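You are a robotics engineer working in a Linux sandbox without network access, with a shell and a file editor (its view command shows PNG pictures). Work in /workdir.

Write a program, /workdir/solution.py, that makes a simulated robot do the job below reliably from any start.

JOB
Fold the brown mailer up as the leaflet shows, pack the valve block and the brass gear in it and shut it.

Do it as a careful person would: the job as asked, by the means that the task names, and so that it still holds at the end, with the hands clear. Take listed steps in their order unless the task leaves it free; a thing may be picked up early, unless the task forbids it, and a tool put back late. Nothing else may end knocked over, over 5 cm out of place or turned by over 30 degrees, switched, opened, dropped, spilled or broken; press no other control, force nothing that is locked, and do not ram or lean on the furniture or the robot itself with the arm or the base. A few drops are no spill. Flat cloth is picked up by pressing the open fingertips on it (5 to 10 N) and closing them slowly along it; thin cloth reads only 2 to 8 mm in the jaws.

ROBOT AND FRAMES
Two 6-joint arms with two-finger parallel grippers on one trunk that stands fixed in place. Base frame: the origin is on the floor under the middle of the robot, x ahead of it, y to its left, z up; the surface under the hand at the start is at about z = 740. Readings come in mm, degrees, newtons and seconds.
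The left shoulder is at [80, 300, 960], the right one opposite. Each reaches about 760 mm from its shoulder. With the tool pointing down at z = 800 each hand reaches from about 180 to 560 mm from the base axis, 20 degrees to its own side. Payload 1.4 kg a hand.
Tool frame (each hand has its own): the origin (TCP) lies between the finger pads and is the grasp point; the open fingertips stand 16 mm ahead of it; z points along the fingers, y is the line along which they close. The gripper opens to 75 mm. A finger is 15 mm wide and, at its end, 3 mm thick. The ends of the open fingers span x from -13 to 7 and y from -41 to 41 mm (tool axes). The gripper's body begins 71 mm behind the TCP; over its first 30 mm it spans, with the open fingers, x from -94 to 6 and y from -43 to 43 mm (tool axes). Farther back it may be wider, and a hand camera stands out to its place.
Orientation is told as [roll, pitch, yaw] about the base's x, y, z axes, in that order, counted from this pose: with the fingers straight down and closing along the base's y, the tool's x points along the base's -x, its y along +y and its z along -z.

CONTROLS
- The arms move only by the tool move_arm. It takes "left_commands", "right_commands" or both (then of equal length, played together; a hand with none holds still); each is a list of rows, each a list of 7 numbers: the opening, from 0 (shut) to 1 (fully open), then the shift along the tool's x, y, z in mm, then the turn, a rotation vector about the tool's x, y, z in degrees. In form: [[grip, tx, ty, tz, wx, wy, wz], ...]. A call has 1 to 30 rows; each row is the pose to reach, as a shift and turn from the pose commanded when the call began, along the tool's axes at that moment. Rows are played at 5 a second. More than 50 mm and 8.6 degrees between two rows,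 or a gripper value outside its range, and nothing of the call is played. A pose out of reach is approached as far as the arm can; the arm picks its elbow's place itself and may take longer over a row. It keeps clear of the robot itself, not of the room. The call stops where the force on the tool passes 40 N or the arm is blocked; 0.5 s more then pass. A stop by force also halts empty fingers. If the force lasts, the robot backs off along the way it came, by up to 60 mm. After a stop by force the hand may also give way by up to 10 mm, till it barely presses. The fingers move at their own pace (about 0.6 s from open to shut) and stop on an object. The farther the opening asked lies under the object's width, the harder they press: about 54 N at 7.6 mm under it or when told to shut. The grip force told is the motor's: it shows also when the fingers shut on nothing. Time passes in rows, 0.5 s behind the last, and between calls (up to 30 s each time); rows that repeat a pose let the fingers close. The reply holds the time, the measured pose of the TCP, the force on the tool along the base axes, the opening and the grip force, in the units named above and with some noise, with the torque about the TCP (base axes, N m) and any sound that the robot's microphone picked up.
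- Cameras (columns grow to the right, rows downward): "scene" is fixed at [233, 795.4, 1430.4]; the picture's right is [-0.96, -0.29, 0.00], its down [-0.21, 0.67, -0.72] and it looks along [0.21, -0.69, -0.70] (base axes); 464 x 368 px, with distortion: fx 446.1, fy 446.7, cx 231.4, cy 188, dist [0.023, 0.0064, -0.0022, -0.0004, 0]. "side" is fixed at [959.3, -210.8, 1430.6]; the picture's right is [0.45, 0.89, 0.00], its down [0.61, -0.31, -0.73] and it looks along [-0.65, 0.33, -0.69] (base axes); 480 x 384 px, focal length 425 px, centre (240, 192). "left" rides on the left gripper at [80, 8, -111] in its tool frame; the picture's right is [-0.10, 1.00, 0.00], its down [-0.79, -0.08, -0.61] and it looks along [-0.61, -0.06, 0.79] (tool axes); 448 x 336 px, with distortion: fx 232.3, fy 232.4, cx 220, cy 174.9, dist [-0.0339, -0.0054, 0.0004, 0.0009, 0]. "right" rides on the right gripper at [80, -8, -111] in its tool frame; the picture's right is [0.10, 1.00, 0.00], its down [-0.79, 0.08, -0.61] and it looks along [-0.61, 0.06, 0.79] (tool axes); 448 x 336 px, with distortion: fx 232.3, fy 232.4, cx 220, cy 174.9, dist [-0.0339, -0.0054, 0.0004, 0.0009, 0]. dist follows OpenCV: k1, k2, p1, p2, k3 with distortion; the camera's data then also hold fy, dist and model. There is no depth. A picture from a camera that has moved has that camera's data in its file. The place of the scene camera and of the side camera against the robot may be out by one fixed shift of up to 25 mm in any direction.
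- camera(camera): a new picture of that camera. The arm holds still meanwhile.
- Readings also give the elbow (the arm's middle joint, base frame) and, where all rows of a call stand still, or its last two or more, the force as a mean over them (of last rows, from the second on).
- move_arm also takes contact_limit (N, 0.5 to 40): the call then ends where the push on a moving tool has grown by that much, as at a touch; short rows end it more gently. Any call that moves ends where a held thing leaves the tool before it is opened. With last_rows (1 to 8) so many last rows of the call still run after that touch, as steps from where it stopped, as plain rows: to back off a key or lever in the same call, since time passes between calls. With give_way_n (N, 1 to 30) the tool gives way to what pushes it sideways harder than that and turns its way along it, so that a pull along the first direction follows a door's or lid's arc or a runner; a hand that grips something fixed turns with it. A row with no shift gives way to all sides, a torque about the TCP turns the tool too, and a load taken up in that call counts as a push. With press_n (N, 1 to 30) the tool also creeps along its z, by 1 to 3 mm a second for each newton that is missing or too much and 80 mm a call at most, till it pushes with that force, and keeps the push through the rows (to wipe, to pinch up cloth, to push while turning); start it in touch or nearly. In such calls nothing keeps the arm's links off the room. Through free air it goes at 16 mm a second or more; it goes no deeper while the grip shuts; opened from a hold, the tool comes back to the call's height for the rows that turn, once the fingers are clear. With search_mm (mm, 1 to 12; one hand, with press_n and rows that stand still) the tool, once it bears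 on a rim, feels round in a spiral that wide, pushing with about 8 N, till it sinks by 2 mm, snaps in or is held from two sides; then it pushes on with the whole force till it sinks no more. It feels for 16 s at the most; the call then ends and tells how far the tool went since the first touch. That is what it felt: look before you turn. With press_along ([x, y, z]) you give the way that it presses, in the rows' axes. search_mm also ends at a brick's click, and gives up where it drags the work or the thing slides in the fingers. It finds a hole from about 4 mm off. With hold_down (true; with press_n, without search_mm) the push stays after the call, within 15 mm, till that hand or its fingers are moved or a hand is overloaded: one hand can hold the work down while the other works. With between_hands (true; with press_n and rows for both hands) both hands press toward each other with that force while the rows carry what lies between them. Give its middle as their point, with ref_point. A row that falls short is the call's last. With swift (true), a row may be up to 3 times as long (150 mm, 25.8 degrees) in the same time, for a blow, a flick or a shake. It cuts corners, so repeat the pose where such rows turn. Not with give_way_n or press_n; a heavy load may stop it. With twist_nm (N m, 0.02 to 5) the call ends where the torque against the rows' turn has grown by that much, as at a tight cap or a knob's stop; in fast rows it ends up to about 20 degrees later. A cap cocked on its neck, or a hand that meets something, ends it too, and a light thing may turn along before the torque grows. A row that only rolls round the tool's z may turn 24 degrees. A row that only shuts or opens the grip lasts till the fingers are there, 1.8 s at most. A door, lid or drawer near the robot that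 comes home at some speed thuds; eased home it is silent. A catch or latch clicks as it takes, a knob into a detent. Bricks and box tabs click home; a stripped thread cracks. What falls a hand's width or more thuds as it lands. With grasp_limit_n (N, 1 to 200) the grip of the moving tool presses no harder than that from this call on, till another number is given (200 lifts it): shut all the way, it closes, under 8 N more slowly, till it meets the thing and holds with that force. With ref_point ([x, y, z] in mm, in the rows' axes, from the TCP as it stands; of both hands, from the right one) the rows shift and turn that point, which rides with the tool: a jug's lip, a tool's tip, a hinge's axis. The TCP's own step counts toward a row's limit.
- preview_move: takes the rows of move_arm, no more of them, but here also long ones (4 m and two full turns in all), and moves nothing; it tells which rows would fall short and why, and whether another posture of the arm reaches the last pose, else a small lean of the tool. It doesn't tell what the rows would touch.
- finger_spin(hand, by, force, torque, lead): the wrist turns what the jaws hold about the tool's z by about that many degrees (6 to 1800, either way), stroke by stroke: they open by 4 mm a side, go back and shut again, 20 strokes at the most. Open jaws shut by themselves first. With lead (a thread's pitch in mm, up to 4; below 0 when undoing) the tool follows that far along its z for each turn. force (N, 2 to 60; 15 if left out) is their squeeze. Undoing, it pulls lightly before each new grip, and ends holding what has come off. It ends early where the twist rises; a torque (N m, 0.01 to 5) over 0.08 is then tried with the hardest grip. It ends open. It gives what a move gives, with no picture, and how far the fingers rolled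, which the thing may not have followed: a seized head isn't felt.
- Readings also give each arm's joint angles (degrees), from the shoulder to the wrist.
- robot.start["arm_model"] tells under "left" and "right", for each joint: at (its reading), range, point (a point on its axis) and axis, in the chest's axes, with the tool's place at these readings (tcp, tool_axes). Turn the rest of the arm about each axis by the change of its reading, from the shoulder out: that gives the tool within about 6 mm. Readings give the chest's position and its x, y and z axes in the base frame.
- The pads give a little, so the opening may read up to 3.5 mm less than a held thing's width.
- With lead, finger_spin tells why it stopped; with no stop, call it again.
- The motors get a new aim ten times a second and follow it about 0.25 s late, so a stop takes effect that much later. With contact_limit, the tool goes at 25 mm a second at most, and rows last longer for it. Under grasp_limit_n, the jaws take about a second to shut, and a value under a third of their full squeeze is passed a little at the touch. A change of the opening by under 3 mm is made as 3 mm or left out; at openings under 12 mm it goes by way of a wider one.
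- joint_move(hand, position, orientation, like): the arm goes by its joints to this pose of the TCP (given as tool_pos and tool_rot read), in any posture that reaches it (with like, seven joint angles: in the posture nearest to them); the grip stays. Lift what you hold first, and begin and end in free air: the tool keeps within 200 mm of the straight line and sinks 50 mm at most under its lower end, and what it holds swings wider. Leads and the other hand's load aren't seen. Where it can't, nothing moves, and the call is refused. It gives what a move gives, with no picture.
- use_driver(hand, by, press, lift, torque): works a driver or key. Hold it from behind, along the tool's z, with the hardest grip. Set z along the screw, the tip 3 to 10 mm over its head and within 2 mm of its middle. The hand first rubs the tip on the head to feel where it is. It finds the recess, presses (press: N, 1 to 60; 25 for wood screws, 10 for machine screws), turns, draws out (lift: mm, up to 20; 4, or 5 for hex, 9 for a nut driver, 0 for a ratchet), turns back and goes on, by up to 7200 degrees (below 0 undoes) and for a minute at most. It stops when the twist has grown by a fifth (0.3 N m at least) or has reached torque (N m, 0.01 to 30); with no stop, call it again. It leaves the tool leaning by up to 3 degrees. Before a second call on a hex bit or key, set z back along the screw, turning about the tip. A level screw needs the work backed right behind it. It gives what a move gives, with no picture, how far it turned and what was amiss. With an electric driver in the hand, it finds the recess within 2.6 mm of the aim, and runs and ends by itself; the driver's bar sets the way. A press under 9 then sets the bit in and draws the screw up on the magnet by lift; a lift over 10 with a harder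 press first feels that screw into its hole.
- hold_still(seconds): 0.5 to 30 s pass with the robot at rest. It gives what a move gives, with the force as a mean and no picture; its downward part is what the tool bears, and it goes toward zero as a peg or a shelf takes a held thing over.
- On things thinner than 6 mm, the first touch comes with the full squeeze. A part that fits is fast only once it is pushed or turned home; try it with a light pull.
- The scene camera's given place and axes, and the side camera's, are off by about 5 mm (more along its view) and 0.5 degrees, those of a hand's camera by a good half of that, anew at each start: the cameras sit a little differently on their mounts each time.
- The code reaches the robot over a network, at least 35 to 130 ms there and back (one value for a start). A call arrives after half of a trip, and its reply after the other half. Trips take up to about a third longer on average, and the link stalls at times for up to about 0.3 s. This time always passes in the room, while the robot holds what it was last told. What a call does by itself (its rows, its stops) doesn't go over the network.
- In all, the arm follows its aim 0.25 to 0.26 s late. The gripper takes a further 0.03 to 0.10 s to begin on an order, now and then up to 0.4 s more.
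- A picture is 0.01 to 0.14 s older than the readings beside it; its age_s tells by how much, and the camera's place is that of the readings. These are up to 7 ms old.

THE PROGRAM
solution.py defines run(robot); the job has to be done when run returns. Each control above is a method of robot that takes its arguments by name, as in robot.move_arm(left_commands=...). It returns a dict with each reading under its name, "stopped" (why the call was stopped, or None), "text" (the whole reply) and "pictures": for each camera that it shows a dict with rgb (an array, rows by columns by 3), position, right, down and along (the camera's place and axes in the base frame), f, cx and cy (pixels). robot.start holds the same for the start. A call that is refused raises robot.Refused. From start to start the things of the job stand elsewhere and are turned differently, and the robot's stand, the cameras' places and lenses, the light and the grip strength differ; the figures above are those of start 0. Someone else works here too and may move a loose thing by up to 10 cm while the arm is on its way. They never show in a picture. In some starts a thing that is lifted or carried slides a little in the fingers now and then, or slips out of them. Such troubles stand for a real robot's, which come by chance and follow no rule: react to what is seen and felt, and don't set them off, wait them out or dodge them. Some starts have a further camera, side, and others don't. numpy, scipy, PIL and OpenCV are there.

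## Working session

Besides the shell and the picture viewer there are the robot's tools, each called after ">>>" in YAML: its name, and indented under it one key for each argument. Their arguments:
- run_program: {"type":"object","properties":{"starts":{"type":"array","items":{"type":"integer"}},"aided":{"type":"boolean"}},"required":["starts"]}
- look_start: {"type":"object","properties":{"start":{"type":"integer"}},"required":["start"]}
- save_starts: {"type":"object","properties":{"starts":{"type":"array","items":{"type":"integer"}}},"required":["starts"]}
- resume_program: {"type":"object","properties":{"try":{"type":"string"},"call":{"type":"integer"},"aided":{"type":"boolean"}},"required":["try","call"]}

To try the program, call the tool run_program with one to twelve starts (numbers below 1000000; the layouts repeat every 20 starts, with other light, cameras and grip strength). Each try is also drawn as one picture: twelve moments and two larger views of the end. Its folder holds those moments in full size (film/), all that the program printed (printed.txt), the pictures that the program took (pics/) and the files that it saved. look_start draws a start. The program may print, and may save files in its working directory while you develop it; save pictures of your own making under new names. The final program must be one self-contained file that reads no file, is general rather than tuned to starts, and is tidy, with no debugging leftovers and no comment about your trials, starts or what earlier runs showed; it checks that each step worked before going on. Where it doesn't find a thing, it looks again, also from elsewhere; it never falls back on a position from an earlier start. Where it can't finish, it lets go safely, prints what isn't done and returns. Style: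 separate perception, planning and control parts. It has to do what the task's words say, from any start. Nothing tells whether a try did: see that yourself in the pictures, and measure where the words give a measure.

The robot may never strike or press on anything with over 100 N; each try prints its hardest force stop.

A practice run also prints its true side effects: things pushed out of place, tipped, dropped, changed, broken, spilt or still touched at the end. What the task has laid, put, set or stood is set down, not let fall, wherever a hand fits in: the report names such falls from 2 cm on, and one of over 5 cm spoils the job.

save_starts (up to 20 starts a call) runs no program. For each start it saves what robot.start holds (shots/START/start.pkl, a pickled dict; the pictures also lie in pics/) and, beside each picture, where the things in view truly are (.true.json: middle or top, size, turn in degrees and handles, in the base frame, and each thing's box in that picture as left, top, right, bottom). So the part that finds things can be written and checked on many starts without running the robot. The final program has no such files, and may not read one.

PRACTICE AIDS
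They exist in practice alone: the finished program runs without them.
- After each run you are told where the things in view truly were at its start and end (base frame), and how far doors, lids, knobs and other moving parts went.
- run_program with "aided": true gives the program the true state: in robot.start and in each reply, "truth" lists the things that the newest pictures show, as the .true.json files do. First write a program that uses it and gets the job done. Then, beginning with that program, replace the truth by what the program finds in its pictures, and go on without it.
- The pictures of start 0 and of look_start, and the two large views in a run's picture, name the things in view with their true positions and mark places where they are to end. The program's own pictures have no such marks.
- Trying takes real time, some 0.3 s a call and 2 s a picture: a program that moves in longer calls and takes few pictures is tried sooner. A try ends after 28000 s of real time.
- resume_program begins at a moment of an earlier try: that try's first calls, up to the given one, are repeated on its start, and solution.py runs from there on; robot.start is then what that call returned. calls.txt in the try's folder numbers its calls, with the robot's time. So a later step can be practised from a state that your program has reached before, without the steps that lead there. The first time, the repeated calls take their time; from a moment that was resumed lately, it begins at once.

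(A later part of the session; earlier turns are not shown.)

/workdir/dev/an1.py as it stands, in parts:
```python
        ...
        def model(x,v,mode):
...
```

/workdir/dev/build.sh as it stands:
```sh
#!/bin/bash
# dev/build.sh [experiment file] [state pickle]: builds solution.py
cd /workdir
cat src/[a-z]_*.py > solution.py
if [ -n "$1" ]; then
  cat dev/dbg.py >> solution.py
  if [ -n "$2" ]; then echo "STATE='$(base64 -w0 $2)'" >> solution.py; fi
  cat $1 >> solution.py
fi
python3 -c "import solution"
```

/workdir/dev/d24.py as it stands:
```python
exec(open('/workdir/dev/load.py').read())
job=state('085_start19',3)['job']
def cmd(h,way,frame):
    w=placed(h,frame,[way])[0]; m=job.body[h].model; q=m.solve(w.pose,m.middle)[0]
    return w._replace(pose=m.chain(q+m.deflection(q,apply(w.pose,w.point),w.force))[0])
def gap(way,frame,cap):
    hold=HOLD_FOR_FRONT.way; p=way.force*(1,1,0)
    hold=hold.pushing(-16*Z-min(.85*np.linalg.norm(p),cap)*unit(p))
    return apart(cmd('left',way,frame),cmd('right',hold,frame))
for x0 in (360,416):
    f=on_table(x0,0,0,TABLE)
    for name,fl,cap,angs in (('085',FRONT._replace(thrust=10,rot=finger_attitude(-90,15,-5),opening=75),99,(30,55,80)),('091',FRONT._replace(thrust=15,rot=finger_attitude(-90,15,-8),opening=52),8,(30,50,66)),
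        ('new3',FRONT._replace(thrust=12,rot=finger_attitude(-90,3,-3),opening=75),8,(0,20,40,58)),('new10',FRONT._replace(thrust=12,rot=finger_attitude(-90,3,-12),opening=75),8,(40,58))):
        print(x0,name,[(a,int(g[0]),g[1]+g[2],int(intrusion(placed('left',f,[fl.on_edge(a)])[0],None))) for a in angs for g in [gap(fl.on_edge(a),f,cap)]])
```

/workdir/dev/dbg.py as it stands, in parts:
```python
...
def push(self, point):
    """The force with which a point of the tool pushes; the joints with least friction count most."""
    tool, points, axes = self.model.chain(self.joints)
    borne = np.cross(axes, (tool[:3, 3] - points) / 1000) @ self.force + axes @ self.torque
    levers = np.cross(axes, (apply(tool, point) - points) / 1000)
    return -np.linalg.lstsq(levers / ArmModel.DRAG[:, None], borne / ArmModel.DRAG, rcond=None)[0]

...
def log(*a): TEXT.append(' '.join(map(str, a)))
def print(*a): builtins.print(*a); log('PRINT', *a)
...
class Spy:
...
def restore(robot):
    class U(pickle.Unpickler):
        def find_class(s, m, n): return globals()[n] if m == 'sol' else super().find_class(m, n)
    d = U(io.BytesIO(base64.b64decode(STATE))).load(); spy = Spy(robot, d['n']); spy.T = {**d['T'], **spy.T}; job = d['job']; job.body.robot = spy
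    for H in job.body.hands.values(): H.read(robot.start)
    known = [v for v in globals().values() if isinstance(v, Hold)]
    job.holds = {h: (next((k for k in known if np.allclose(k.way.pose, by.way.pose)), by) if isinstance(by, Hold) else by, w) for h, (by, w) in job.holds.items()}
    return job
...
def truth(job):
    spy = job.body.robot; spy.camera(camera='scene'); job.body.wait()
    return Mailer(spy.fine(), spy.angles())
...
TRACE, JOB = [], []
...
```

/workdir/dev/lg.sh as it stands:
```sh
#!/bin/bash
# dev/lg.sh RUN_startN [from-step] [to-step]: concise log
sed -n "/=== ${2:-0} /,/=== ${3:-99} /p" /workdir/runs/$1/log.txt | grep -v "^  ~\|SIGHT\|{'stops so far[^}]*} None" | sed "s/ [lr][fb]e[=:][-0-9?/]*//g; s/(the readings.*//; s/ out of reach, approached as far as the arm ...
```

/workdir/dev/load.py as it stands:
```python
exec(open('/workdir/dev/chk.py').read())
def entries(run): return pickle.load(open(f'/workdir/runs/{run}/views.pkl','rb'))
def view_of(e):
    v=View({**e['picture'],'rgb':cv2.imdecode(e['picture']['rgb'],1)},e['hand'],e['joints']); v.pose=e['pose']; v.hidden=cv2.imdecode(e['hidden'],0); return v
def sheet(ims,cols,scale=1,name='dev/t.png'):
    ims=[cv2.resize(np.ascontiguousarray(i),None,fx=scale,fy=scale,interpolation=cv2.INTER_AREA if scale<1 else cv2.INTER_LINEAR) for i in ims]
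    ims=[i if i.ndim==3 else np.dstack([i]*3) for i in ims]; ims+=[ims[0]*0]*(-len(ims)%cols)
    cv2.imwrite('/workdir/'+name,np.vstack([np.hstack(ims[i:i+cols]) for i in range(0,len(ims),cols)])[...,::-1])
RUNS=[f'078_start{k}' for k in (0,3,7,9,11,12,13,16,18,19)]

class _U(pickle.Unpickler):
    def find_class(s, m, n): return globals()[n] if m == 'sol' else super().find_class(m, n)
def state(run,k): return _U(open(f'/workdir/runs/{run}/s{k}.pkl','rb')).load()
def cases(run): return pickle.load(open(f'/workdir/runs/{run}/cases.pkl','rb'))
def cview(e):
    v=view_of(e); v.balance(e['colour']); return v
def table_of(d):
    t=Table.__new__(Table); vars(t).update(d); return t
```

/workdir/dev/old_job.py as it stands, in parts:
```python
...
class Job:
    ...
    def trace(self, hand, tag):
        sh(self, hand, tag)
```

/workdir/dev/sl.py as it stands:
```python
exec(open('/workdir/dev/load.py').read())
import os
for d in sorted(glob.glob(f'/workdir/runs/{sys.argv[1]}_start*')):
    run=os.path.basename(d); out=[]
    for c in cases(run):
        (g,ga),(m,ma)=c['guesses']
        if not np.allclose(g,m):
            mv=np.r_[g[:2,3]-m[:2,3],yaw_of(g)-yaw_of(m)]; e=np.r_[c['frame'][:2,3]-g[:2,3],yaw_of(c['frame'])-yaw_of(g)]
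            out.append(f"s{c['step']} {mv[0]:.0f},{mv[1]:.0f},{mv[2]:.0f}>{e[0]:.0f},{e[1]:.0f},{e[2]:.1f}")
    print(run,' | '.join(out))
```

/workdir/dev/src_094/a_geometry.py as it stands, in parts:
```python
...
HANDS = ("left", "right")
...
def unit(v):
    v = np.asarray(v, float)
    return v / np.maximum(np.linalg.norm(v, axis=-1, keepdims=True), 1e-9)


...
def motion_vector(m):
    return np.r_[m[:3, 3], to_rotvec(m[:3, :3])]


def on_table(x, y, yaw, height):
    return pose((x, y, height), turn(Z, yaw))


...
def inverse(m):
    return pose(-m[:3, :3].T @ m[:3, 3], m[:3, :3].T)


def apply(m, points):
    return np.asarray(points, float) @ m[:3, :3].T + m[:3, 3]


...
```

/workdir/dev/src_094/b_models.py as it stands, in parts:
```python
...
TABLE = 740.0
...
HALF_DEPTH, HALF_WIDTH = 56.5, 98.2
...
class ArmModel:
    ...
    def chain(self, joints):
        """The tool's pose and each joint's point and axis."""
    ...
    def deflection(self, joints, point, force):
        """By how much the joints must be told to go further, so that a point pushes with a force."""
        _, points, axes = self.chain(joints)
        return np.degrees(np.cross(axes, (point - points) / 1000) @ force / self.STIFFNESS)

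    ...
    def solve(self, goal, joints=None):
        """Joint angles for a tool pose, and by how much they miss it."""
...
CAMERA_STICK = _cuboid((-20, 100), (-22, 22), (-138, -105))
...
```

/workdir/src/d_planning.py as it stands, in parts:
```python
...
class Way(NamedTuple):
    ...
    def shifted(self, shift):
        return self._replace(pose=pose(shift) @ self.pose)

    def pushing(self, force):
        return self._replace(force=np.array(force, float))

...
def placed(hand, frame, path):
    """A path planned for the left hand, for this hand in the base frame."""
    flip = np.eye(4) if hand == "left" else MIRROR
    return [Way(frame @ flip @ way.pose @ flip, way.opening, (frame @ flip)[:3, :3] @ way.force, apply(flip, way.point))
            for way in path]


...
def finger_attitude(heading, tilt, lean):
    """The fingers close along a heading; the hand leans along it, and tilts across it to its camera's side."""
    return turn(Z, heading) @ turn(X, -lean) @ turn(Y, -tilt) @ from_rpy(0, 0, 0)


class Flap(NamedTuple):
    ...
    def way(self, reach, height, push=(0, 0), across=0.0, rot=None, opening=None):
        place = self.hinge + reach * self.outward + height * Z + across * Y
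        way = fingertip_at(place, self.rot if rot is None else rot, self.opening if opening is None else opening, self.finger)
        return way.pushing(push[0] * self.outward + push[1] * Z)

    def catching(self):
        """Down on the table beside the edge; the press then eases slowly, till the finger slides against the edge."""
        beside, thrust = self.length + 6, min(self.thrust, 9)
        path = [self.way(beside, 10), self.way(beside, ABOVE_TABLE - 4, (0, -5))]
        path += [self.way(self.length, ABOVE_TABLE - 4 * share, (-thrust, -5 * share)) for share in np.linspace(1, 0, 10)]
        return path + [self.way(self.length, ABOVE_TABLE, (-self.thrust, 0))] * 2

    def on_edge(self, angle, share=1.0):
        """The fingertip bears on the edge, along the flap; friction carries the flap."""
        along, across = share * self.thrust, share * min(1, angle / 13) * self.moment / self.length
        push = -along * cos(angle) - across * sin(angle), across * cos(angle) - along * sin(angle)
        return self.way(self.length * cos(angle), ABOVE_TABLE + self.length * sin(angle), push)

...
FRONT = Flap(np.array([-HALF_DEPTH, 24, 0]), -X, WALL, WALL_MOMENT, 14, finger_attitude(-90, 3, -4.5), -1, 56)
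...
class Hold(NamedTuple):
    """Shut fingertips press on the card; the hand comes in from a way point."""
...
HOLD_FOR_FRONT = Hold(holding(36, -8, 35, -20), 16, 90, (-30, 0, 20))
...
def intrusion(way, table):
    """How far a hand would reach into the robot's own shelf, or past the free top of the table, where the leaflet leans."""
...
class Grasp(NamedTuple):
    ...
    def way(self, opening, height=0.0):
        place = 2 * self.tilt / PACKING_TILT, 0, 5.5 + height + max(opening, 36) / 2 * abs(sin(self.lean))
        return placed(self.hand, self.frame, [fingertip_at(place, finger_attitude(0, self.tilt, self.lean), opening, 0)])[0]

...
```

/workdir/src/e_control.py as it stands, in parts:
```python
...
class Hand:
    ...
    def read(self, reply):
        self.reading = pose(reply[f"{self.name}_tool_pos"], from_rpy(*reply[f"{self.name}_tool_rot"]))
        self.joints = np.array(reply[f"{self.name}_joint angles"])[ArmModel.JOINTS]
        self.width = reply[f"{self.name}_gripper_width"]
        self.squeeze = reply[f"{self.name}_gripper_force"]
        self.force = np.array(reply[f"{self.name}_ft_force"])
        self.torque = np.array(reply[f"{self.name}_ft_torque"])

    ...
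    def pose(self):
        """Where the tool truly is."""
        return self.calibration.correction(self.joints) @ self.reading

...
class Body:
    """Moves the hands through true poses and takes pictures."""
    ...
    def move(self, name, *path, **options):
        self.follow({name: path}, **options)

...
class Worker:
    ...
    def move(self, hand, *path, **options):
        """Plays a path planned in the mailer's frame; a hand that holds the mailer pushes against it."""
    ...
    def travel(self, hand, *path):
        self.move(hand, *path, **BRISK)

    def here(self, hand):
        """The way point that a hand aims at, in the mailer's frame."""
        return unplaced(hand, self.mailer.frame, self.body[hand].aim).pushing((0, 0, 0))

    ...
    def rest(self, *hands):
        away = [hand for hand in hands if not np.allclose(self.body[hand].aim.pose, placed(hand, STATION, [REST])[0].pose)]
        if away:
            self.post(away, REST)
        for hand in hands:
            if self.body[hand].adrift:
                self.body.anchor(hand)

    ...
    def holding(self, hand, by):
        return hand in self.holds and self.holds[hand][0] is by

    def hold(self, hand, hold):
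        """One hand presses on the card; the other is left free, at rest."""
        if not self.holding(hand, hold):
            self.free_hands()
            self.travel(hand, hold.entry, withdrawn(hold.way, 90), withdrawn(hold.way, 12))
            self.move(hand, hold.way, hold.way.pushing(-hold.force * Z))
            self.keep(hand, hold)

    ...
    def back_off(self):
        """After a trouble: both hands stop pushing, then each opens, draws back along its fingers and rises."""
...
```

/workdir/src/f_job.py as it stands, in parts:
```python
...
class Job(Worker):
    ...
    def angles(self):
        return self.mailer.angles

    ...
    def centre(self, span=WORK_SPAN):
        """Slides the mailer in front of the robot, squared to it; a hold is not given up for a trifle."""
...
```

```bash
cd /workdir && grep "SEE\|===" runs/095_start4/log.txt | cut -c1-120; grep "lift_edge\|lift_by_ear" runs/095_start4/trace.txt | head -16 | sed 's/ | r at[^>]*//' | cut -c1-150; for s in 16 13 3 10 11 15 17; do echo -n "$s: "; sed -n '/=== 2 /,/=== 4 /p' runs/095_start$s/log.txt | grep SEE | sed 's/|.*//; s/.* t0//; s/ [lr]fe=[-0-9?]*//g' | tr '\n' ';'; echo; done; python3 dev/sl.py 095; grep -c leant runs/095_start*/log.txt
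```

```text
=== 0 finding the mailer call 0 t=0
=== 1 making room call 43 t=69
=== 2 back wall call 82 t=121
#96 t=147 SEE0 311.4 12.0 y-0.9 t0  | err [-1.2  0.   0.1]  a=0.68 1s
#111 t=178 SEE1 311.4 12.0 y-0.9 t0 lbe=24 | err [-1.1  1.1  0. ]  a=0.73 2s
#124 t=209 SEE2 314.2 14.2 y-1.7 t0 lbe=44 | err [-1.   0.8  0.1]  a=0.75 3s
#137 t=240 SEE3 314.2 14.4 y-1.7 t0 lbe=67 | err [-0.5  1.4  0.2]  a=0.78 3s
#150 t=270 SEE4 314.8 14.6 y-1.7 t0 lbe=69 | err [-0.5  1.9  0.2]  a=0.74 3s
#163 t=303 SEE5 314.8 15.0 y-1.8 t0 lbe=71 | err [-0.6  1.3  0.2]  a=0.80 5s
#176 t=336 SEE6 315.2 15.0 y-1.8 t0 lbe=73 | err [-1.   1.4  0. ]  a=0.78 5s
#189 t=370 SEE7 315.4 15.0 y-2.0 t0 lbe=74 | err [-0.7  2.   0.3]  a=0.77 5s
#202 t=402 SEE8 315.4 15.2 y-2.0 t0 lbe=75 | err [-0.9  1.6  0.2]  a=0.76 4s
#215 t=436 SEE9 315.6 15.2 y-2.0 t0 lbe=76 | err [-1.1  1.9  0.2]  a=0.77 5s
#228 t=469 SEE10 315.6 15.4 y-1.9 t0 lbe=77 | err [-1.1  1.7  0. ]  a=0.76 5s
99 lift_edge:1462 l at=83,153,20 err=-3.7,1.4,0.5 ff=0,0,0 P=1,-1,-1 F=2 w=75>> 
100 lift_edge:1463 l at=83,147,2 err=-2.3,-2.4,-0.6 ff=-0,-6,0 P=-0,-5,3 F=5 w=75>> 
101 lift_edge:1464 l at=83,127,43 err=-2.7,-2.5,-1.7 ff=-0,-6,-4 P=0,-7,-1 F=6 w=75>> lbe=53
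102 lift_edge:1465 l at=83,153,25 err=-0.5,0.4,-1.8 ff=0,0,0 P=-2,1,0 F=3 w=75>> lbe=24
103 lift_edge:1466 l at=83,161,85 err=4.9,-1.1,-1.5 ff=0,0,0 P=-0,-0,2 F=2 w=75>> 
112 lift_by_ear_root:1470 l at=95,165,50 err=-6.2,0.5,-1.0 ff=0,0,0 P=2,1,-1 F=3 w=75>> 
113 lift_by_ear_root:1471 l at=104,112,5 err=-1.6,0.2,-0.6 ff=0,0,0 P=0,-1,-3 F=3 w=75>> 
114 lift_by_ear_root:1472 l at=86,98,41 err=-24.0,-26.5,3.9 ff=-6,-8,5 P=-0,-1,2 F=2 w=75>> x=314 y=14 lbe=117
115 lift_by_ear_root:1473 l at=104,98,14 err=4.1,-1.0,1.1 ff=0,0,0 P=2,1,1 F=4 w=75>> lbe=44
116 lift_by_ear_root:1474 l at=104,178,39 err=2.5,-0.6,-1.3 ff=0,0,0 P=-1,0,2 F=2 w=75>> 
125 lift_by_ear_root:1470 l at=95,165,50 err=-5.4,-0.5,-0.1 ff=0,0,0 P=-1,-0,-1 F=2 w=75>> 
126 lift_by_ear_root:1471 l at=104,112,5 err=-0.9,-0.2,-1.3 ff=0,0,0 P=0,0,-2 F=2 w=75>> 
127 lift_by_ear_root:1472 l at=86,98,41 err=-24.9,-26.9,3.5 ff=-6,-8,5 P=-1,-1,2 F=3 w=75>> lbe=118
128 lift_by_ear_root:1473 l at=104,98,14 err=4.8,0.6,1.1 ff=0,0,0 P=1,0,1 F=3 w=75>> lbe=82
129 lift_by_ear_root:1474 l at=104,178,39 err=2.1,-0.6,-0.2 ff=0,0,0 P=-0,-0,3 F=3 w=75>> lbe=67
138 lift_by_ear_root:1470 l at=95,165,50 err=-2.5,-1.0,-1.5 ff=0,0,0 P=2,1,-1 F=3 w=75>> 
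16:   ;  ; lbe=23 ; B=22 lbe=28 ; B=40 lbe=28 ; B=40? lbe=28 ; F=27 B=35 lbe=28 ; F=89 B=35 lbe=28 ;
13:   ; lbe=23 ; B=24 lbe=28 ; B=40 lbe=28 ; B=40? lbe=27 ; F=4 B=36 lbe=27 ; F=44 B=36 lbe=27 ; F=90 B=36 lbe=27 ;
3:   ; lbe=24 ; B=22 lbe=28 ; B=40 lbe=28 ; B=40? lbe=28 ; B=40? lbe=28 ; B=36? lbe=28 ; F=43? B=36? lbe=28 ; F=89 B=36 lbe=28 ;
10:   ;  ; lbe=23 ; B=24 lbe=28 ; B=40 lbe=28 ; B=40? lbe=28 ; F=29 B=38 lbe=28 ; F=90 B=38 lbe=28 ;
11:   ; lbe=24 ; B=22 lbe=28 ; B=41 lbe=28 ; B=40? lbe=28 ; F=31 B=38 lbe=28 ; F=89 B=38 lbe=28 ;
15:   ;  ; lbe=24 ; B=23 lbe=28 ; B=40 lbe=28 ; B=40? lbe=28 ; B=37? lbe=28 ; B=37? lbe=28 ; F=2? B=37? lbe=28 ; F=40? B=36? lbe=28 ; F=89 B=36 lbe=28 ;
17:   ; lbe=23 ; B=19 lbe=28 ; B=40 lbe=28 ; B=40? lbe=28 ; F=27 B=38 lbe=28 ; F=90 B=37 lbe=28 ;
095_start10 s2 -41,38,5>18,-14,-1.4 | s2 -17,13,2>3,-8,0.3 | s3 30,4,2>1,0,0.6
095_start11 s2 7,-17,18>0,0,0.6 | s3 38,-3,1>0,-0,0.3
095_start13 s2 9,-70,-27>-0,1,0.9 | s3 81,-5,0>0,-0,0.6
095_start15 s2 -50,-164,29>-2,13,-2.6 | s2 3,-13,3>-1,11,-1.7 | s3 33,-15,3>0,0,0.3
095_start16 s2 40,49,35>-0,-1,-0.3 | s3 71,-2,2>-1,1,-0.6
095_start17 s2 -44,-4,8>7,2,0.3 | s3 26,-4,0>0,2,0.0
095_start3 s2 21,-135,-0>-4,9,-1.4 | s3 88,-13,3>-27,9,3.2 | s3 28,-9,-3>-1,-1,0.3
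095_start4 s2 61,-134,-5>-6,12,-0.9
runs/095_start10/log.txt:0
runs/095_start11/log.txt:0
runs/095_start13/log.txt:0
runs/095_start15/log.txt:0
runs/095_start16/log.txt:0
runs/095_start17/log.txt:0
runs/095_start3/log.txt:0
runs/095_start4/log.txt:0
```

```bash
cd /workdir && for s in 3 13 15; do echo "-- $s"; a=$(grep "=== 3 " runs/095_start$s/log.txt | awk '{print $6}'); b=$(grep "=== 4 " runs/095_start$s/log.txt | awk '{print $7}'); awk -v a=$a -v b=$b '$1>a && $1<b' runs/095_start$s/trace.txt | grep "lift_edge:146[345]" | head -6 | sed 's/at=36,8,[0-9]*//' | cut -c1-190; grep "would meet" runs/095_start$s/log.txt | grep EXTRA | cut -c1-50; done; W=140 dev/lg.sh 095_start16 4 5; grep -B3 -A1 "^$(grep 'limit at 40' runs/095_start16/log.txt | head -1 | sed 's/ *#\([0-9]*\).*/\1/') " runs/095_start16/trace.txt | cut -c1-200
```

```text
-- 3
171 lift_edge:1463 l at=-119,24,2 err=7.1,4.2,3.1 ff=14,-0,0 P=15,-2,4 F=15 w=57 | r  err=-10.0,-4.6,-8.0 ff=-8,0,-16 P=-13,5,-24 F=30 w=0 >> x=359 F=4
172 lift_edge:1464 l at=-90,24,55 err=48.6,-12.0,1.3 ff=12,-0,-9 P=1,-1,1 F=2 w=56 | r  err=-10.6,-4.6,-8.3 ff=-8,0,-16 P=-11,5,-24 F=29 w=0 >> F=1
173 lift_edge:1465 l at=-123,24,33 err=1.7,-0.5,-1.2 ff=0,0,0 P=-3,2,1 F=4 w=56 | r  err=-4.6,-3.5,-5.4 ff=0,0,-16 P=-2,3,-25 F=26 w=0 >> 
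200 lift_edge:1463 l at=-119,24,2 err=8.2,3.0,2.9 ff=14,-0,0 P=12,2,2 F=12 w=57 | r  err=-9.7,-3.7,-7.6 ff=-8,0,-16 P=-9,4,-23 F=27 w=0 >> x=357 F=5
201 lift_edge:1464 l at=-90,24,55 err=35.3,-4.7,-0.5 ff=12,-0,-9 P=7,-4,0 F=8 w=56 | r  err=-9.8,-3.6,-7.4 ff=-8,0,-16 P=-10,5,-23 F=28 w=0 >> F=89
202 lift_edge:1465 l at=-123,24,33 err=3.5,1.3,-1.0 ff=0,0,0 P=-3,2,0 F=4 w=56 | r  err=-3.7,-2.3,-5.2 ff=0,0,-16 P=-2,5,-24 F=25 w=0 >> F=44
  #174 EXTRA act:1931>lift_edge:1466 {'left hand o
  #177 EXTRA back_off:1432>edge_away:1417 {'left h
  #178 EXTRA back_off:1432>edge_away:1417 {'left h
  #203 EXTRA act:1931>lift_edge:1466 {'left hand o
  #206 EXTRA back_off:1432>edge_away:1417 {'left h
  #207 EXTRA back_off:1432>edge_away:1417 {'left h
-- 13
174 lift_edge:1463 l at=-119,24,2 err=6.6,1.5,0.7 ff=14,-0,0 P=14,1,3 F=14 w=58 | r  err=-8.8,-4.2,-8.9 ff=-8,0,-16 P=-12,5,-24 F=29 w=0 >> F=3
175 lift_edge:1464 l at=-90,24,55 err=51.7,-11.4,0.6 ff=12,-0,-9 P=3,-2,0 F=4 w=56 | r  err=-9.2,-4.1,-8.8 ff=-8,0,-16 P=-11,4,-23 F=28 w=0 >> 
176 lift_edge:1465 l at=-123,24,33 err=4.4,0.0,-1.8 ff=0,0,0 P=-3,2,2 F=4 w=56 | r  err=-3.3,-2.5,-4.8 ff=0,0,-16 P=-5,3,-24 F=26 w=0 >> 
187 lift_edge:1463 l at=-119,24,2 err=7.7,1.0,1.7 ff=14,-0,0 P=14,2,2 F=14 w=57 | r at=37,6,5 err=-8.7,-3.8,-8.6 ff=-8,0,-16 P=-10,5,-23 F=28 w=0 >> F=8
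188 lift_edge:1464 l at=-90,24,55 err=35.7,-7.9,-2.1 ff=12,-0,-9 P=7,-3,1 F=7 w=56 | r at=37,6,5 err=-8.8,-3.7,-8.4 ff=-8,0,-16 P=-10,5,-22 F=27 w=0 >> F=90
189 lift_edge:1465 l at=-123,24,33 err=4.5,0.7,-2.2 ff=0,0,0 P=-3,2,1 F=4 w=56 | r at=37,6,5 err=-3.4,-2.4,-4.6 ff=0,0,-16 P=-4,2,-24 F=25 w=0 >> F=44
-- 15
184 lift_edge:1463 l at=-119,24,2 err=7.0,-0.2,2.5 ff=14,0,0 P=12,3,4 F=12 w=58 | r  err=-8.2,-4.3,-7.0 ff=-8,-0,-16 P=-13,5,-24 F=29 w=0 >> F=5
185 lift_edge:1464 l at=-90,24,55 err=46.7,-12.4,-4.6 ff=12,0,-9 P=-1,1,3 F=3 w=56 | r  err=-9.5,-4.2,-7.1 ff=-8,-0,-16 P=-11,4,-24 F=28 w=0 >> x=367 F=0
211 lift_edge:1463 l at=-119,24,2 err=6.4,-1.1,0.9 ff=14,0,0 P=15,-2,3 F=15 w=57 | r  err=-8.7,-4.7,-8.4 ff=-8,-0,-16 P=-11,5,-24 F=28 w=0 >> F=3
212 lift_edge:1464 l at=-90,24,55 err=47.3,-11.8,-3.1 ff=12,0,-9 P=0,1,3 F=3 w=56 | r  err=-9.3,-4.7,-8.2 ff=-8,-0,-16 P=-11,4,-24 F=28 w=0 >> F=0
238 lift_edge:1463 l at=-119,24,2 err=6.8,-0.2,2.4 ff=14,0,0 P=15,-0,4 F=15 w=57 | r  err=-7.5,-4.6,-7.3 ff=-8,-0,-16 P=-12,5,-24 F=29 w=0 >> F=5
239 lift_edge:1464 l at=-90,24,55 err=48.0,-13.1,-1.3 ff=12,-0,-9 P=-1,2,0 F=2 w=56 | r  err=-7.9,-4.5,-7.3 ff=-8,0,-16 P=-11,4,-24 F=28 w=0 >> F=2
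  #185 EXTRA act:1931>lift_edge:1464 {'left hand o
  #188 EXTRA back_off:1432>edge_away:1417 {'left h
  #189 EXTRA back_off:1432>edge_away:1417 {'left h
  #212 EXTRA act:1931>lift_edge:1464 {'left hand o
  #215 EXTRA back_off:1432>edge_away:1417 {'left h
  #216 EXTRA back_off:1432>edge_away:1417 {'left h
  #239 EXTRA act:1931>lift_edge:1464 {'left hand o
  #242 EXTRA back_off:1432>edge_away:1417 {'left h
  #243 EXTRA back_off:1432>edge_away:1417 {'left h
  #266 EXTRA act:1931>lift_edge:1464 {'left hand o
  #269 EXTRA back_off:1432>edge_away:1417 {'left h
  #270 EXTRA back_off:1432>edge_away:1417 {'left h
=== 4 back wall upright call 209 t=381
#227 t=411 SEE8 317.6 0.4 y-0.3 t0 F=88? B=34? | err [-0.9 -1.3  0.4] 0.55 1s
#243 t=460 SEE9 317.4 0.8 y-0.2 t0 F=88 B=58 | err [-1.5  0.4  0.4] 0.59 5s
=== 5 left ears call 243 t=460
95 hold:1390 r at=15,-15,7 err=-7.4,-7.3,-9.7 ff=0,0,-18 P=4,7,-27 F=30 w=0 >> 
96 lift_edge:1462 l at=83,153,20 err=-6.1,2.3,1.3 ff=0,0,0 P=-0,0,-1 F=1 w=75 | r at=15,-15,7 err=-7.3,-7.3,-9.8 ff=0,0,-18 P=5,6,-28 F=30 w=0 >> 
97 lift_edge:1463 l at=83,147,2 err=-2.7,-2.5,0.8 ff=-0,-6,0 P=-0,-4,2 F=5 w=75 | r at=15,-15,7 err=-5.5,-3.5,-6.3 ff=-0,6,-18 P=5,12,-28 F=32 w=0 >> 
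98 lift_edge:1464 l at=83,127,43 err=-2.0,19.0,-34.7 ff=0,-6,-4 P=0,-1,-2 F=2 w=75 | r at=15,-15,7 err=-1.4,-1.9,-2.8 ff=-0,5,-18 P=2,3,-9 F=10 w=0 >> x=290
99 back_off:1424 l at=82,109,12 err=-0.5,0.2,-0.4 ff=0,0,0 P=0,-1,-1 F=1 w=75 | r at=14,-17,4 err=0.2,0.1,0.2 ff=0,0,0 P=1,4,-9 F=10 w=0
```

```bash
cd /workdir && cat > dev/fm.py <<'E'
import sys,glob,re,collections,numpy as np
for tag in sys.argv[1:]:
    M=collections.defaultdict(dict)
    for d in sorted(glob.glob(f'/workdir/runs/{tag}_start*')):
        steps=[(int(m[2]),int(m[1])) for m in re.finditer(r'=== (\d+) .*call (\d+)',open(d+'/log.txt').read())]
        for l in open(d+'/trace.txt'):
            p=l.split()
            if len(p)<3: continue
            k=max([s for n,s in steps if n<int(p[0])],default=0)
            for i,f in enumerate(re.findall(r' F=(\d+) w',l.split('>>')[0])):
                key=(k,p[1].split(':')[0],'hold' if i else 'work'); M[key][d]=max(M[key].get(d,0),int(f))
    print(tag)
    for k,v in sorted(M.items()):
        if max(v.values())>=31: print('  ',k,sorted(v.values())[-6:])
E
python3 dev/fm.py 091 095; grep "=== 3" runs/095_start15/log.txt
cat > dev/x43.py <<'E'
FIRST, LAST = 3, 3
def main(robot):
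    job = restore(robot); JOB[:] = [job]; job.step = 3; spy = job.body.robot
    job.centre(max(348, job.body.table.near + 130) + np.array([0, 28]))
    job.hold("right", HOLD_FOR_FRONT); truth(job)
    H = job.body["left"]
    job.travel("left", FRONT.way(FRONT.length + 6, 80))
    for thrust, lean, tilt in TRIALS:
        flap = FRONT._replace(thrust=thrust, rot=finger_attitude(-90, tilt, -lean))
        try:
            job.travel("left", flap.way(flap.length + 6, 20))
            out = [f"rest {spy.angles()['front']:.1f}"]
            job.move("left", *flap.catching(), step=4)
            for a in (0, 7, 7, 7.2):
                if a: job.move("left", flap.on_edge(a))
                z = apply(inverse(job.mailer.frame) @ H.pose, H.aim.point); P = H.push(H.aim.point)
                out.append(f"{z[2]:.1f}/{spy.angles()['front'] * 1.094:.1f}/{P[0]:.0f},{P[2]:.0f}/L{np.degrees(np.arcsin(H.pose[0, 2])):.0f},{np.degrees(np.arcsin(H.pose[1, 2])):.0f}")
                if z[0] > -104: out.append('OFF'); break
            log('TRIAL', thrust, lean, tilt, ':', ' '.join(out))
            job.move("left", job.here("left"), job.here("left").shifted((-10, 0, 10)))
        except Trouble as t:
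            log('TRIAL', lean, tilt, t); job.back_off(); job.hold("right", HOLD_FOR_FRONT); job.travel("left", FRONT.way(FRONT.length + 6, 80))
TRIALS = [(14, 4.5, 3), (10, 4.5, 3), (7, 4.5, 3), (14, 4.5, -2), (10, 4.5, -2), (7, 4.5, -2), (14, 9, 0), (10, 8, 0), (7, 7, 0), (10, 2, 0), (7, 2, 0), (10, 6, -6), (10, 6, 7)]
E
dev/build.sh dev/x43.py runs/095_start15/s3.pkl
```

```text
091
   (2, 'lift_by_ear_root', 'hold') [32, 33, 33, 33, 33, 33]
   (2, 'lift_edge', 'hold') [32, 32, 32, 32, 32, 33]
   (3, 'hold', 'work') [26, 26, 27, 28, 29, 32]
   (3, 'lift_edge', 'hold') [29, 29, 29, 29, 30, 38]
   (3, 'push_front_wall', 'hold') [27, 27, 27, 28, 28, 34]
   (5, 'fold_ear', 'hold') [25, 25, 26, 29, 29, 32]
   (5, 'hold', 'work') [24, 24, 24, 24, 29, 31]
   (8, 'lift_edge', 'hold') [25, 26, 26, 28, 29, 32]
   (8, 'seat_side', 'work') [26, 27, 27, 28, 31, 35]
095
   (2, 'hold', 'work') [25, 26, 27, 27, 30, 31]
   (2, 'lift_by_ear_root', 'hold') [29, 30, 30, 31, 32, 34]
   (2, 'lift_edge', 'hold') [30, 30, 30, 31, 32, 32]
=== 3 front wall call 164 t=279
```

>>> resume_program:
  try: "095_start15"
  call: 164
  aided: true

```text
start 15: the program ran to its end; ended at 433 s after 91 calls; force stops 0; side effects: mailer is still touched; picture: runs/096_start15/film.png
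truly, at the start (base frame, mm): brown mailer middle [385.0, 164.0, 741.0], turned -119.0 degrees; valve block middle [617.0, 371.0, 748.0], turned -82.0 degrees; brown mailer inside top [389.0, 162.0, 743.0], turned -119.0 degrees; brass gear middle [583.0, -223.0, 748.0], turned -127.0 degrees; brown mailer left front ear middle [367.0, 311.0, 741.0], turned to -0.0 degrees (shut 90.0, open 0.0); brown mailer front wall middle [308.0, 207.0, 741.0], turned to 0.0 degrees (shut 90.0, open 0.0); brown mailer left inner wall middle [481.0, 339.0, 741.0], turned to 0.0 degrees (shut 90.0, open 0.0); brown mailer left wall top middle [465.0, 309.0, 741.0], turned to 0.0 degrees (shut 90.0, open 0.0); brown mailer left outer wall middle [448.0, 278.0, 741.0], turned to -0.0 degrees (shut 90.0, open 0.0)
truly, at the end (base frame, mm): brown mailer middle [367.0, 2.0, 741.0], turned -90.0 degrees; valve block middle [326.0, 392.0, 748.0], turned -1.0 degrees; brown mailer inside top [371.0, 2.0, 743.0], turned -90.0 degrees; brass gear middle [428.0, -392.0, 748.0], turned -141.0 degrees; brown mailer back wall middle [449.0, 2.0, 761.0], turned to 37.3 degrees (shut 90.0, open 0.0); brown mailer front wall middle [280.0, 2.0, 742.0], turned to 0.0 degrees (shut 90.0, open 0.0); brown mailer left front ear middle [281.0, 122.0, 742.0], turned to 0.0 degrees (shut 90.0, open 0.0); brown mailer right back ear middle [448.0, -118.0, 760.0], turned to 0.0 degrees (shut 90.0, open 0.0); brown mailer lid middle [518.0, 2.0, 813.0], turned to 0.1 degrees (shut 90.0, open 0.0); brown mailer left back ear middle [441.0, 119.0, 769.0], turned to 28.0 degrees (shut 90.0, open 0.0); brown mailer right outer wall middle [367.0, -128.0, 742.0], turned to 0.5 degrees (shut 90.0, open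 0.0); brown mailer left outer wall middle [367.0, 132.0, 742.0], turned to 0.4 degrees (shut 90.0, open 0.0); brown mailer right front ear middle [281.0, -118.0, 742.0], turned to 0.0 degrees (shut 90.0, open 0.0); brown mailer right lid wing middle [518.0, -108.0, 813.0], turned to 0.0 degrees (shut 90.0, open 0.0); brown mailer right wall top middle [367.0, -163.0, 742.0], turned to 0.6 degrees (shut 90.0, open 0.0); brown mailer left lid wing middle [518.0, 112.0, 813.0], turned to 0.0 degrees (shut 90.0, open 0.0)
truly, parts that move: brown mailer left front ear turns from 90 (shut) to 0 (open) degrees: -0 at the start, -0 to -0 on the way, 0 at the end; brown mailer front wall turns from 90 (shut) to 0 (open) degrees: 0 at the start, 0 to 12.5 on the way, 0 at the end; brown mailer left inner wall turns from 90 (shut) to 0 (open) degrees: 0 at the start, 0 to 0.7 on the way, 0.7 at the end; brown mailer left wall top turns from 90 (shut) to 0 (open) degrees: 0 at the start, 0 to 0.8 on the way, 0.8 at the end; brown mailer left outer wall turns from 90 (shut) to 0 (open) degrees: -0 at the start, -0 to 0.5 on the way, 0.4 at the end; brown mailer right front ear turns from 90 (shut) to 0 (open) degrees: -0 at the start, -0 to -0 on the way, 0 at the end; brown mailer left back ear turns from 90 (shut) to 0 (open) degrees: 0 at the start, 0 to 54 on the way, 28 at the end; brown mailer back wall turns from 90 (shut) to 0 (open) degrees: -0 at the start, -0 to 91.2 on the way, 37.3 at the end
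```

```bash
cd /workdir && grep TRIAL runs/096*/log.txt
```

```text
TRIAL 14 4.5 3 : rest 0.0 2.5/3.3/15,3/L5,-3 12.0/12.7/16,4/L5,-3 12.5/13.0/15,5/L5,-3 13.0/13.3/15,5/L5,-3
TRIAL 10 4.5 3 : rest 0.1 3.6/4.7/11,2/L5,-3 12.4/13.1/8,4/L5,-3 12.5/13.2/9,4/L5,-3 12.5/13.2/9,4/L5,-3
TRIAL 7 4.5 3 : rest 0.1 2.8/3.4/4,3/L5,-3 13.8/-0.0/0,1/L9,-4 OFF
TRIAL 14 4.5 -2 : rest -0.0 3.6/4.3/16,4/L5,2 12.3/13.0/15,5/L5,2 12.4/13.1/14,5/L5,2 12.4/13.1/14,4/L5,2
TRIAL 10 4.5 -2 : rest 0.2 4.1/5.0/7,2/L5,2 11.6/12.3/11,6/L5,2 12.4/13.3/11,4/L5,2 12.5/13.3/9,5/L5,2
TRIAL 7 4.5 -2 : rest 0.0 2.7/3.2/7,4/L5,2 11.2/11.8/8,5/L5,2 11.2/11.8/6,5/L5,2 14.4/0.1/0,2/L10,2 OFF
TRIAL 14 9 0 : rest 0.1 4.1/4.6/14,3/L10,0 12.4/12.8/15,4/L10,-0 13.2/13.7/15,5/L10,-0 13.2/13.7/16,5/L10,-0
TRIAL 10 8 0 : rest 0.1 3.9/4.5/6,2/L8,-0 12.0/12.7/7,5/L8,-0 12.5/13.3/10,4/L8,-0 13.0/13.7/9,4/L8,-0
TRIAL 7 7 0 : rest 0.2 2.2/3.3/7,3/L7,-0 12.5/0.0/1,3/L7,-0 15.6/0.1/-1,1/L12,-1 OFF
TRIAL 10 2 0 : rest 0.1 3.6/3.6/9,4/L2,-1 13.7/0.0/-1,3/L8,-2 OFF
TRIAL 7 2 0 : rest 0.0 1.6/1.5/7,3/L2,-1 12.5/0.3/1,1/L6,-1 OFF
TRIAL 10 6 -6 : rest 0.3 2.2/2.6/12,3/L6,6 11.7/12.1/7,4/L7,5 12.5/12.9/10,4/L7,6 12.9/13.6/12,4/L7,6
TRIAL 10 6 7 : rest 0.1 2.7/3.0/9,4/L6,-7 12.6/-0.0/1,3/L9,-7 17.3/0.0/1,2/L14,-9 OFF
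```

```bash
cd /workdir && cat > dev/d26.py <<'E'
exec(open('/workdir/dev/d24.py').read().split('for x0')[0])
def segs(h,w):
    m=job.body[h].model; q=m.solve(w.pose,m.middle)[0]; T,P,_=m.chain(q); P=list(P[1:])+[apply(T,(0,0,-71))]
    return np.array([np.linspace(a,b,15) for a,b in zip(P,P[1:])])
def link(way,frame,cap=8,hold=HOLD_FOR_FRONT):
    p=way.force*(1,1,0); hw=hold.way.pushing(-hold.force*Z-min(.85*np.linalg.norm(p),cap)*unit(p))
    a,b=segs('left',cmd('left',way,frame)),segs('right',cmd('right',hw,frame))
    d=np.linalg.norm(a[:,:,None,None]-b,axis=-1); i=np.unravel_index(d.argmin(),d.shape); return f'{d.min():.0f}({i[0]}.{i[1]},{i[2]}.{i[3]})'
if __name__=='__main__':
  for x0 in (345,357,416):
    f=on_table(x0,0,0,TABLE)
    for t,l,v in ((15,8,24),(3,4.5,24),(-2,8,24),(-2,8,44),(-2,5,44)):
        fl=FRONT._replace(rot=finger_attitude(-90,t,-l),hinge=np.array([-HALF_DEPTH,v,0]))
        print(x0,t,l,v,*[link(w,f) for w in (fl.way(69,80),fl.way(69,0),fl.on_edge(0),fl.on_edge(50),fl.way(67,33),fl.way(75,93))])
E
python3 dev/d26.py
```

```text
345 15 8 24 157(2.14,1.6) 181(2.14,1.9) 145(4.14,4.11) 128(2.14,1.8) 167(2.14,1.8) 159(2.14,1.6)
345 3 4.5 24 122(2.14,1.6) 158(2.10,1.8) 128(2.14,1.9) 92(2.14,1.8) 140(2.14,1.8) 123(2.14,1.5)
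345 -2 8 24 123(2.14,1.5) 159(2.6,1.7) 133(4.14,4.13) 94(2.14,1.8) 142(2.9,1.6) 122(2.14,1.5)
345 -2 8 44 134(2.14,1.6) 169(2.9,1.8) 142(2.14,1.9) 104(2.14,1.8) 152(2.12,1.7) 135(2.14,1.5)
345 -2 5 44 128(2.14,1.6) 162(2.8,1.8) 134(2.14,1.9) 96(2.14,1.9) 146(2.13,1.8) 128(2.14,1.6)
357 15 8 24 154(2.14,1.6) 178(2.14,1.9) 144(4.14,4.11) 126(2.14,1.8) 164(2.14,1.8) 156(2.14,1.5)
357 3 4.5 24 118(2.14,1.6) 154(2.11,1.8) 123(2.14,1.9) 88(2.14,1.8) 136(2.14,1.7) 119(2.14,1.5)
357 -2 8 24 117(2.14,1.5) 155(2.5,1.6) 130(2.11,1.7) 90(2.14,1.7) 138(2.10,1.6) 117(2.14,1.5)
357 -2 8 44 130(2.14,1.6) 165(2.8,1.7) 137(2.14,1.8) 100(2.14,1.8) 148(2.13,1.7) 130(2.14,1.5)
357 -2 5 44 124(2.14,1.6) 158(2.9,1.8) 130(2.14,1.9) 93(2.14,1.8) 142(2.12,1.7) 124(2.14,1.5)
416 15 8 24 145(2.14,1.5) 158(2.14,1.7) 130(2.14,1.7) 118(2.14,1.8) 147(2.14,1.6) 148(2.14,1.5)
416 3 4.5 24 102(2.14,1.5) 129(2.14,1.7) 96(2.14,1.7) 74(2.14,1.8) 111(2.14,1.6) 105(2.14,1.5)
416 -2 8 24 94(2.14,1.4) 126(2.10,1.5) 96(2.14,1.6) 66(2.14,1.7) 108(2.14,1.5) 96(2.14,1.4)
416 -2 8 44 111(2.14,1.5) 139(2.12,1.6) 107(2.14,1.7) 82(2.14,1.7) 122(2.14,1.6) 114(2.14,1.4)
416 -2 5 44 107(2.14,1.5) 135(2.11,1.6) 103(2.14,1.7) 77(2.14,1.8) 117(2.14,1.6) 109(2.14,1.5)
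```

```bash
cd /workdir && cat > /tmp/t.py <<'E'
__name__='x'
exec(open('/workdir/dev/d26.py').read())
f=on_table(357,0,0,TABLE)
for h,w in (('left',FRONT.way(75,93)),('right',HOLD_FOR_FRONT.way)):
    W=cmd(h,w,f); s=segs(h,W); m=job.body[h].model; print(h,m.solve(W.pose,m.middle),np.vstack([s[:,0],s[-1,-1]]).round().tolist(), apply(W.pose,CAMERA_STICK).mean(0))
E
python3 /tmp/t.py; grep "would meet" runs/095_start3/log.txt | cut -c1-230 | head -3;  grep "^17[3-9] " runs/095_start3/trace.txt | cut -c1-150; sed -n '/^def hand_parts/,/^$/p; /^CAMERA_STICK/p' src/b_models.py
```

```text
left (array([ 60.1,  23.5, 105.9,  45.7,  92.4, -30.1]), np.float64(0.0007387930772684219)) [[70.0, 283.0, 960.0], [122.0, 192.0, 1202.0], [236.0, -5.0, 1093.0], [259.0, -45.0, 1022.0], [242.0, -13.0, 984.0], [247.0, 28.0, 922.0]] [242.8  70.6 970. ]
right (array([ 31.4,  55.2,  78.9,  41.4,  50.5, -50.6]), np.float64(0.03324184382073088)) [[77.0, -289.0, 960.0], [262.0, -176.0, 1110.0], [448.0, -63.0, 983.0], [486.0, -40.0, 912.0], [443.0, -40.0, 882.0], [417.0, -42.0, 812.0]] [ 423.7 -103.2  829.4]
  #174 EXTRA act:1931>lift_edge:1466 {'left hand out of reach, approached as far as the arm can': 'row 2 (row 2: the arm would meet the other arm; short by 8.0 mm and 0.0 degrees)'} None
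PRINT raising the front wall: left hand out of reach, approached as far as the arm can: row 2 (row 2: the arm would meet the other arm; short by 8.0 mm and 0.0 degrees)
  #177 EXTRA back_off:1432>edge_away:1417 {'left hand out of reach, approached as far as the arm can': 'row 1 (row 1: the arm would meet the other arm; short by 4.0 mm and 0.0 degrees)'} None
173 lift_edge:1465 l at=-123,24,33 err=1.7,-0.5,-1.2 ff=0,0,0 P=-3,2,1 F=4 w=56 | r at=36,8,5 err=-4.6,-3.5,-5.4 ff=0,0,-16 P=-2,3,-25 F=26 w=0 >> 
174 lift_edge:1466 l at=-131,24,93 err=4.4,-2.7,-7.9 ff=0,0,0 P=-1,0,1 F=2 w=56 | r at=36,8,5 err=-4.6,-3.4,-5.4 ff=0,0,-16 P=-2,3,-25 F=27 w=0 >> 
175 back_off:1424 l at=-98,21,88 err=0.2,-0.7,-5.4 ff=0,0,0 P=-1,-0,-2 F=2 w=56 | r at=31,5,-1 err=1.7,2.2,4.8 ff=0,0,0 P=-5,-0,-8 F=10 w=0
176 edge_away:1417 l at=-98,21,88 err=-0.2,-0.3,-6.5 ff=0,0,0 P=1,-3,-1 F=3 w=68
177 edge_away:1417 l at=-106,26,167 err=6.3,-5.7,-72.6 ff=0,0,0 P=-1,0,2 F=2 w=68
178 edge_away:1417 l at=-100,24,174 err=-0.5,-3.4,-77.7 ff=0,0,0 P=-1,1,2 F=2 w=68
179 edge_away:1417 l at=-80,71,146 err=-0.3,-0.7,-18.4 ff=0,0,0 P=-2,4,1 F=5 w=68
CAMERA_STICK = _cuboid((-20, 100), (-22, 22), (-138, -105))
def hand_parts(width):
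    """Convex pieces of a hand in its tool frame."""
    parts = []
    for s in (1, -1):
        sections = [_cuboid((back, 6), (s * width / 2, s * (width / 2 + thick)), (z,)) for z, back, thick in FINGER]
        parts += [np.vstack(pair) for pair in zip(sections, sections[1:])]
    return parts + [_cuboid((-90, 6), (-30, 30), (-71, -61)), _cuboid((-94, 6), (-45, 45), (-101, -71)),
                    _cuboid((-73, -13), (-30, 30), (-200, -101))]
```

```bash
cd /workdir && cat > /tmp/t.py <<'E'
__name__='x'
exec(open('/workdir/dev/d26.py').read())
print(job.body['left'].model.range.tolist())
for x0 in (340,357,425):
    f=on_table(x0,0,0,TABLE)
    for t,l,v in ((-2,8,24),(-2,8,10)):
        fl=FRONT._replace(rot=finger_attitude(90,t,l),finger=1,hinge=np.array([-HALF_DEPTH,v,0]))
        ws=(fl.way(69,80),fl.way(69,0),fl.on_edge(0),fl.on_edge(50),fl.way(67,33),fl.way(75,93))
        m=job.body['left'].model
        print(x0,t,l,v,*[link(w,f) for w in ws], [int(gap(w,f,8)[0]) for w in ws], [int(intrusion(placed('left',f,[w])[0],None)) for w in ws], m.solve(cmd('left',ws[1],f).pose,m.middle))
E
python3 /tmp/t.py
```

```text
[[-148.0, 173.0], [-88.0, 118.0], [2.0, 175.0], [-88.0, 88.0], [2.0, 178.0], [-118.0, 118.0]]
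340 -2 8 24 197(2.14,1.8) 211(4.14,4.14) 148(4.14,4.14) 149(4.14,4.5) 203(2.14,1.10) 199(2.14,1.8) [83, 62, 25, 15, 66, 87] [-15, 1, -4, -27, 0, -16] (array([ 54.3,  22.4, 136.8,  14.5,  95.3, 118. ]), np.float64(0.00010683518719882864))
340 -2 8 10 186(2.14,1.8) 206(2.14,1.11) 143(4.14,4.14) 144(4.14,4.5) 194(2.14,1.10) 188(2.14,1.7) [79, 59, 23, 13, 66, 82] [-15, 1, -4, -27, 0, -16] (array([ 55.9,  24.1, 133.9,  15.9,  95.5, 118. ]), np.float64(0.00012799142895018585))
357 -2 8 24 194(2.14,1.8) 209(4.14,4.14) 146(4.14,4.13) 147(4.14,4.4) 200(2.14,1.9) 196(2.14,1.7) [84, 63, 23, 12, 68, 88] [-21, -15, -21, -44, -17, -26] (array([ 51.7,  23.9, 134.2,  15.3,  95. , 118. ]), np.float64(9.111809388875952e-05))
357 -2 8 10 183(2.14,1.8) 202(2.14,1.10) 140(4.14,4.14) 141(4.14,4.5) 190(2.14,1.9) 185(2.14,1.7) [80, 60, 21, 10, 67, 84] [-21, -15, -21, -44, -17, -26] (array([ 53.3,  25.5, 131.3,  16.7,  95.2, 118. ]), np.float64(0.00010996975106316446))
425 -2 8 24 186(2.14,1.7) 195(2.14,1.8) 139(4.14,4.11) 141(4.14,4.3) 186(2.14,1.8) 190(2.14,1.7) [86, 68, 16, 4, 73, 91] [-83, -83, -89, -112, -85, -77] (array([ 42.7,  30.8, 122. ,  19.9,  93.9, 118. ]), np.float64(0.037783840784198344))
425 -2 8 10 173(2.14,1.7) 184(2.14,1.8) 134(4.14,4.11) 136(4.14,4.3) 175(2.14,1.8) 177(2.14,1.6) [83, 65, 14, 2, 72, 87] [-83, -83, -89, -112, -85, -77] (array([ 44.4,  32.3, 119.3,  21.3,  94.1, 118. ]), np.float64(0.04566315841853482))
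```

```bash
cd /workdir && cat > dev/x44.py <<'E'
def main(robot):
    body = Body(Spy(robot)); job = Job(body); job.rest(*HANDS)
    def cmd(h, way, frame, dy=0):
        w = placed(h, frame, [way])[0]; m = body[h].model; q = m.solve(w.pose, m.middle)[0]
        T = pose((0, dy, 0)) @ m.chain(q + m.deflection(q, apply(w.pose, w.point), w.force))[0]
        return [way.opening / 75] + motion_vector(inverse(body[h].command) @ T).tolist()
    def margin(way, hold, frame):
        p = way.force * (1, 1, 0); hw = hold.way.pushing(-hold.force * Z - min(.85 * np.linalg.norm(p), 8) * unit(p))
        r = robot.preview_move(left_commands=[cmd('left', way, frame, 90), cmd('left', way, frame, -90)], right_commands=[cmd('right', hw, frame)] * 2)
        if not SHOWN: log(str({k: v for k, v in r.items() if k not in ('pictures', 'truth')})[:900]); SHOWN.append(1)
        m = re.findall(r'short by ([0-9.]+) mm', r['text']); return f"{90 - float(m[-1]):.0f}" if m else '>90'
    for x0 in (357, 420):
        f = on_table(x0, 0, 0, TABLE)
        for hv, ht, hb in ((-8, 35, -20), (6, 35, -20), (-8, 42, -20), (-8, 35, -8), (-8, 35, -30)):
            hold = Hold(holding(36, hv, ht, hb), 16)
            for t, l, v in ((3, 4.5, 24), (-1, 8, 24), (-1, 8, 40), (12, 8, 24)):
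                fl = FRONT._replace(rot=finger_attitude(-90, t, -l), hinge=np.array([-HALF_DEPTH, v, 0]))
                log('M', x0, hv, ht, hb, '|', t, l, v, ':', *[margin(w, hold, f) for w in (fl.way(69, 80), fl.way(69, 0), fl.on_edge(0), fl.on_edge(20), fl.on_edge(55))])
SHOWN = []
E
dev/build.sh dev/x44.py
```

```text
(no output)
```

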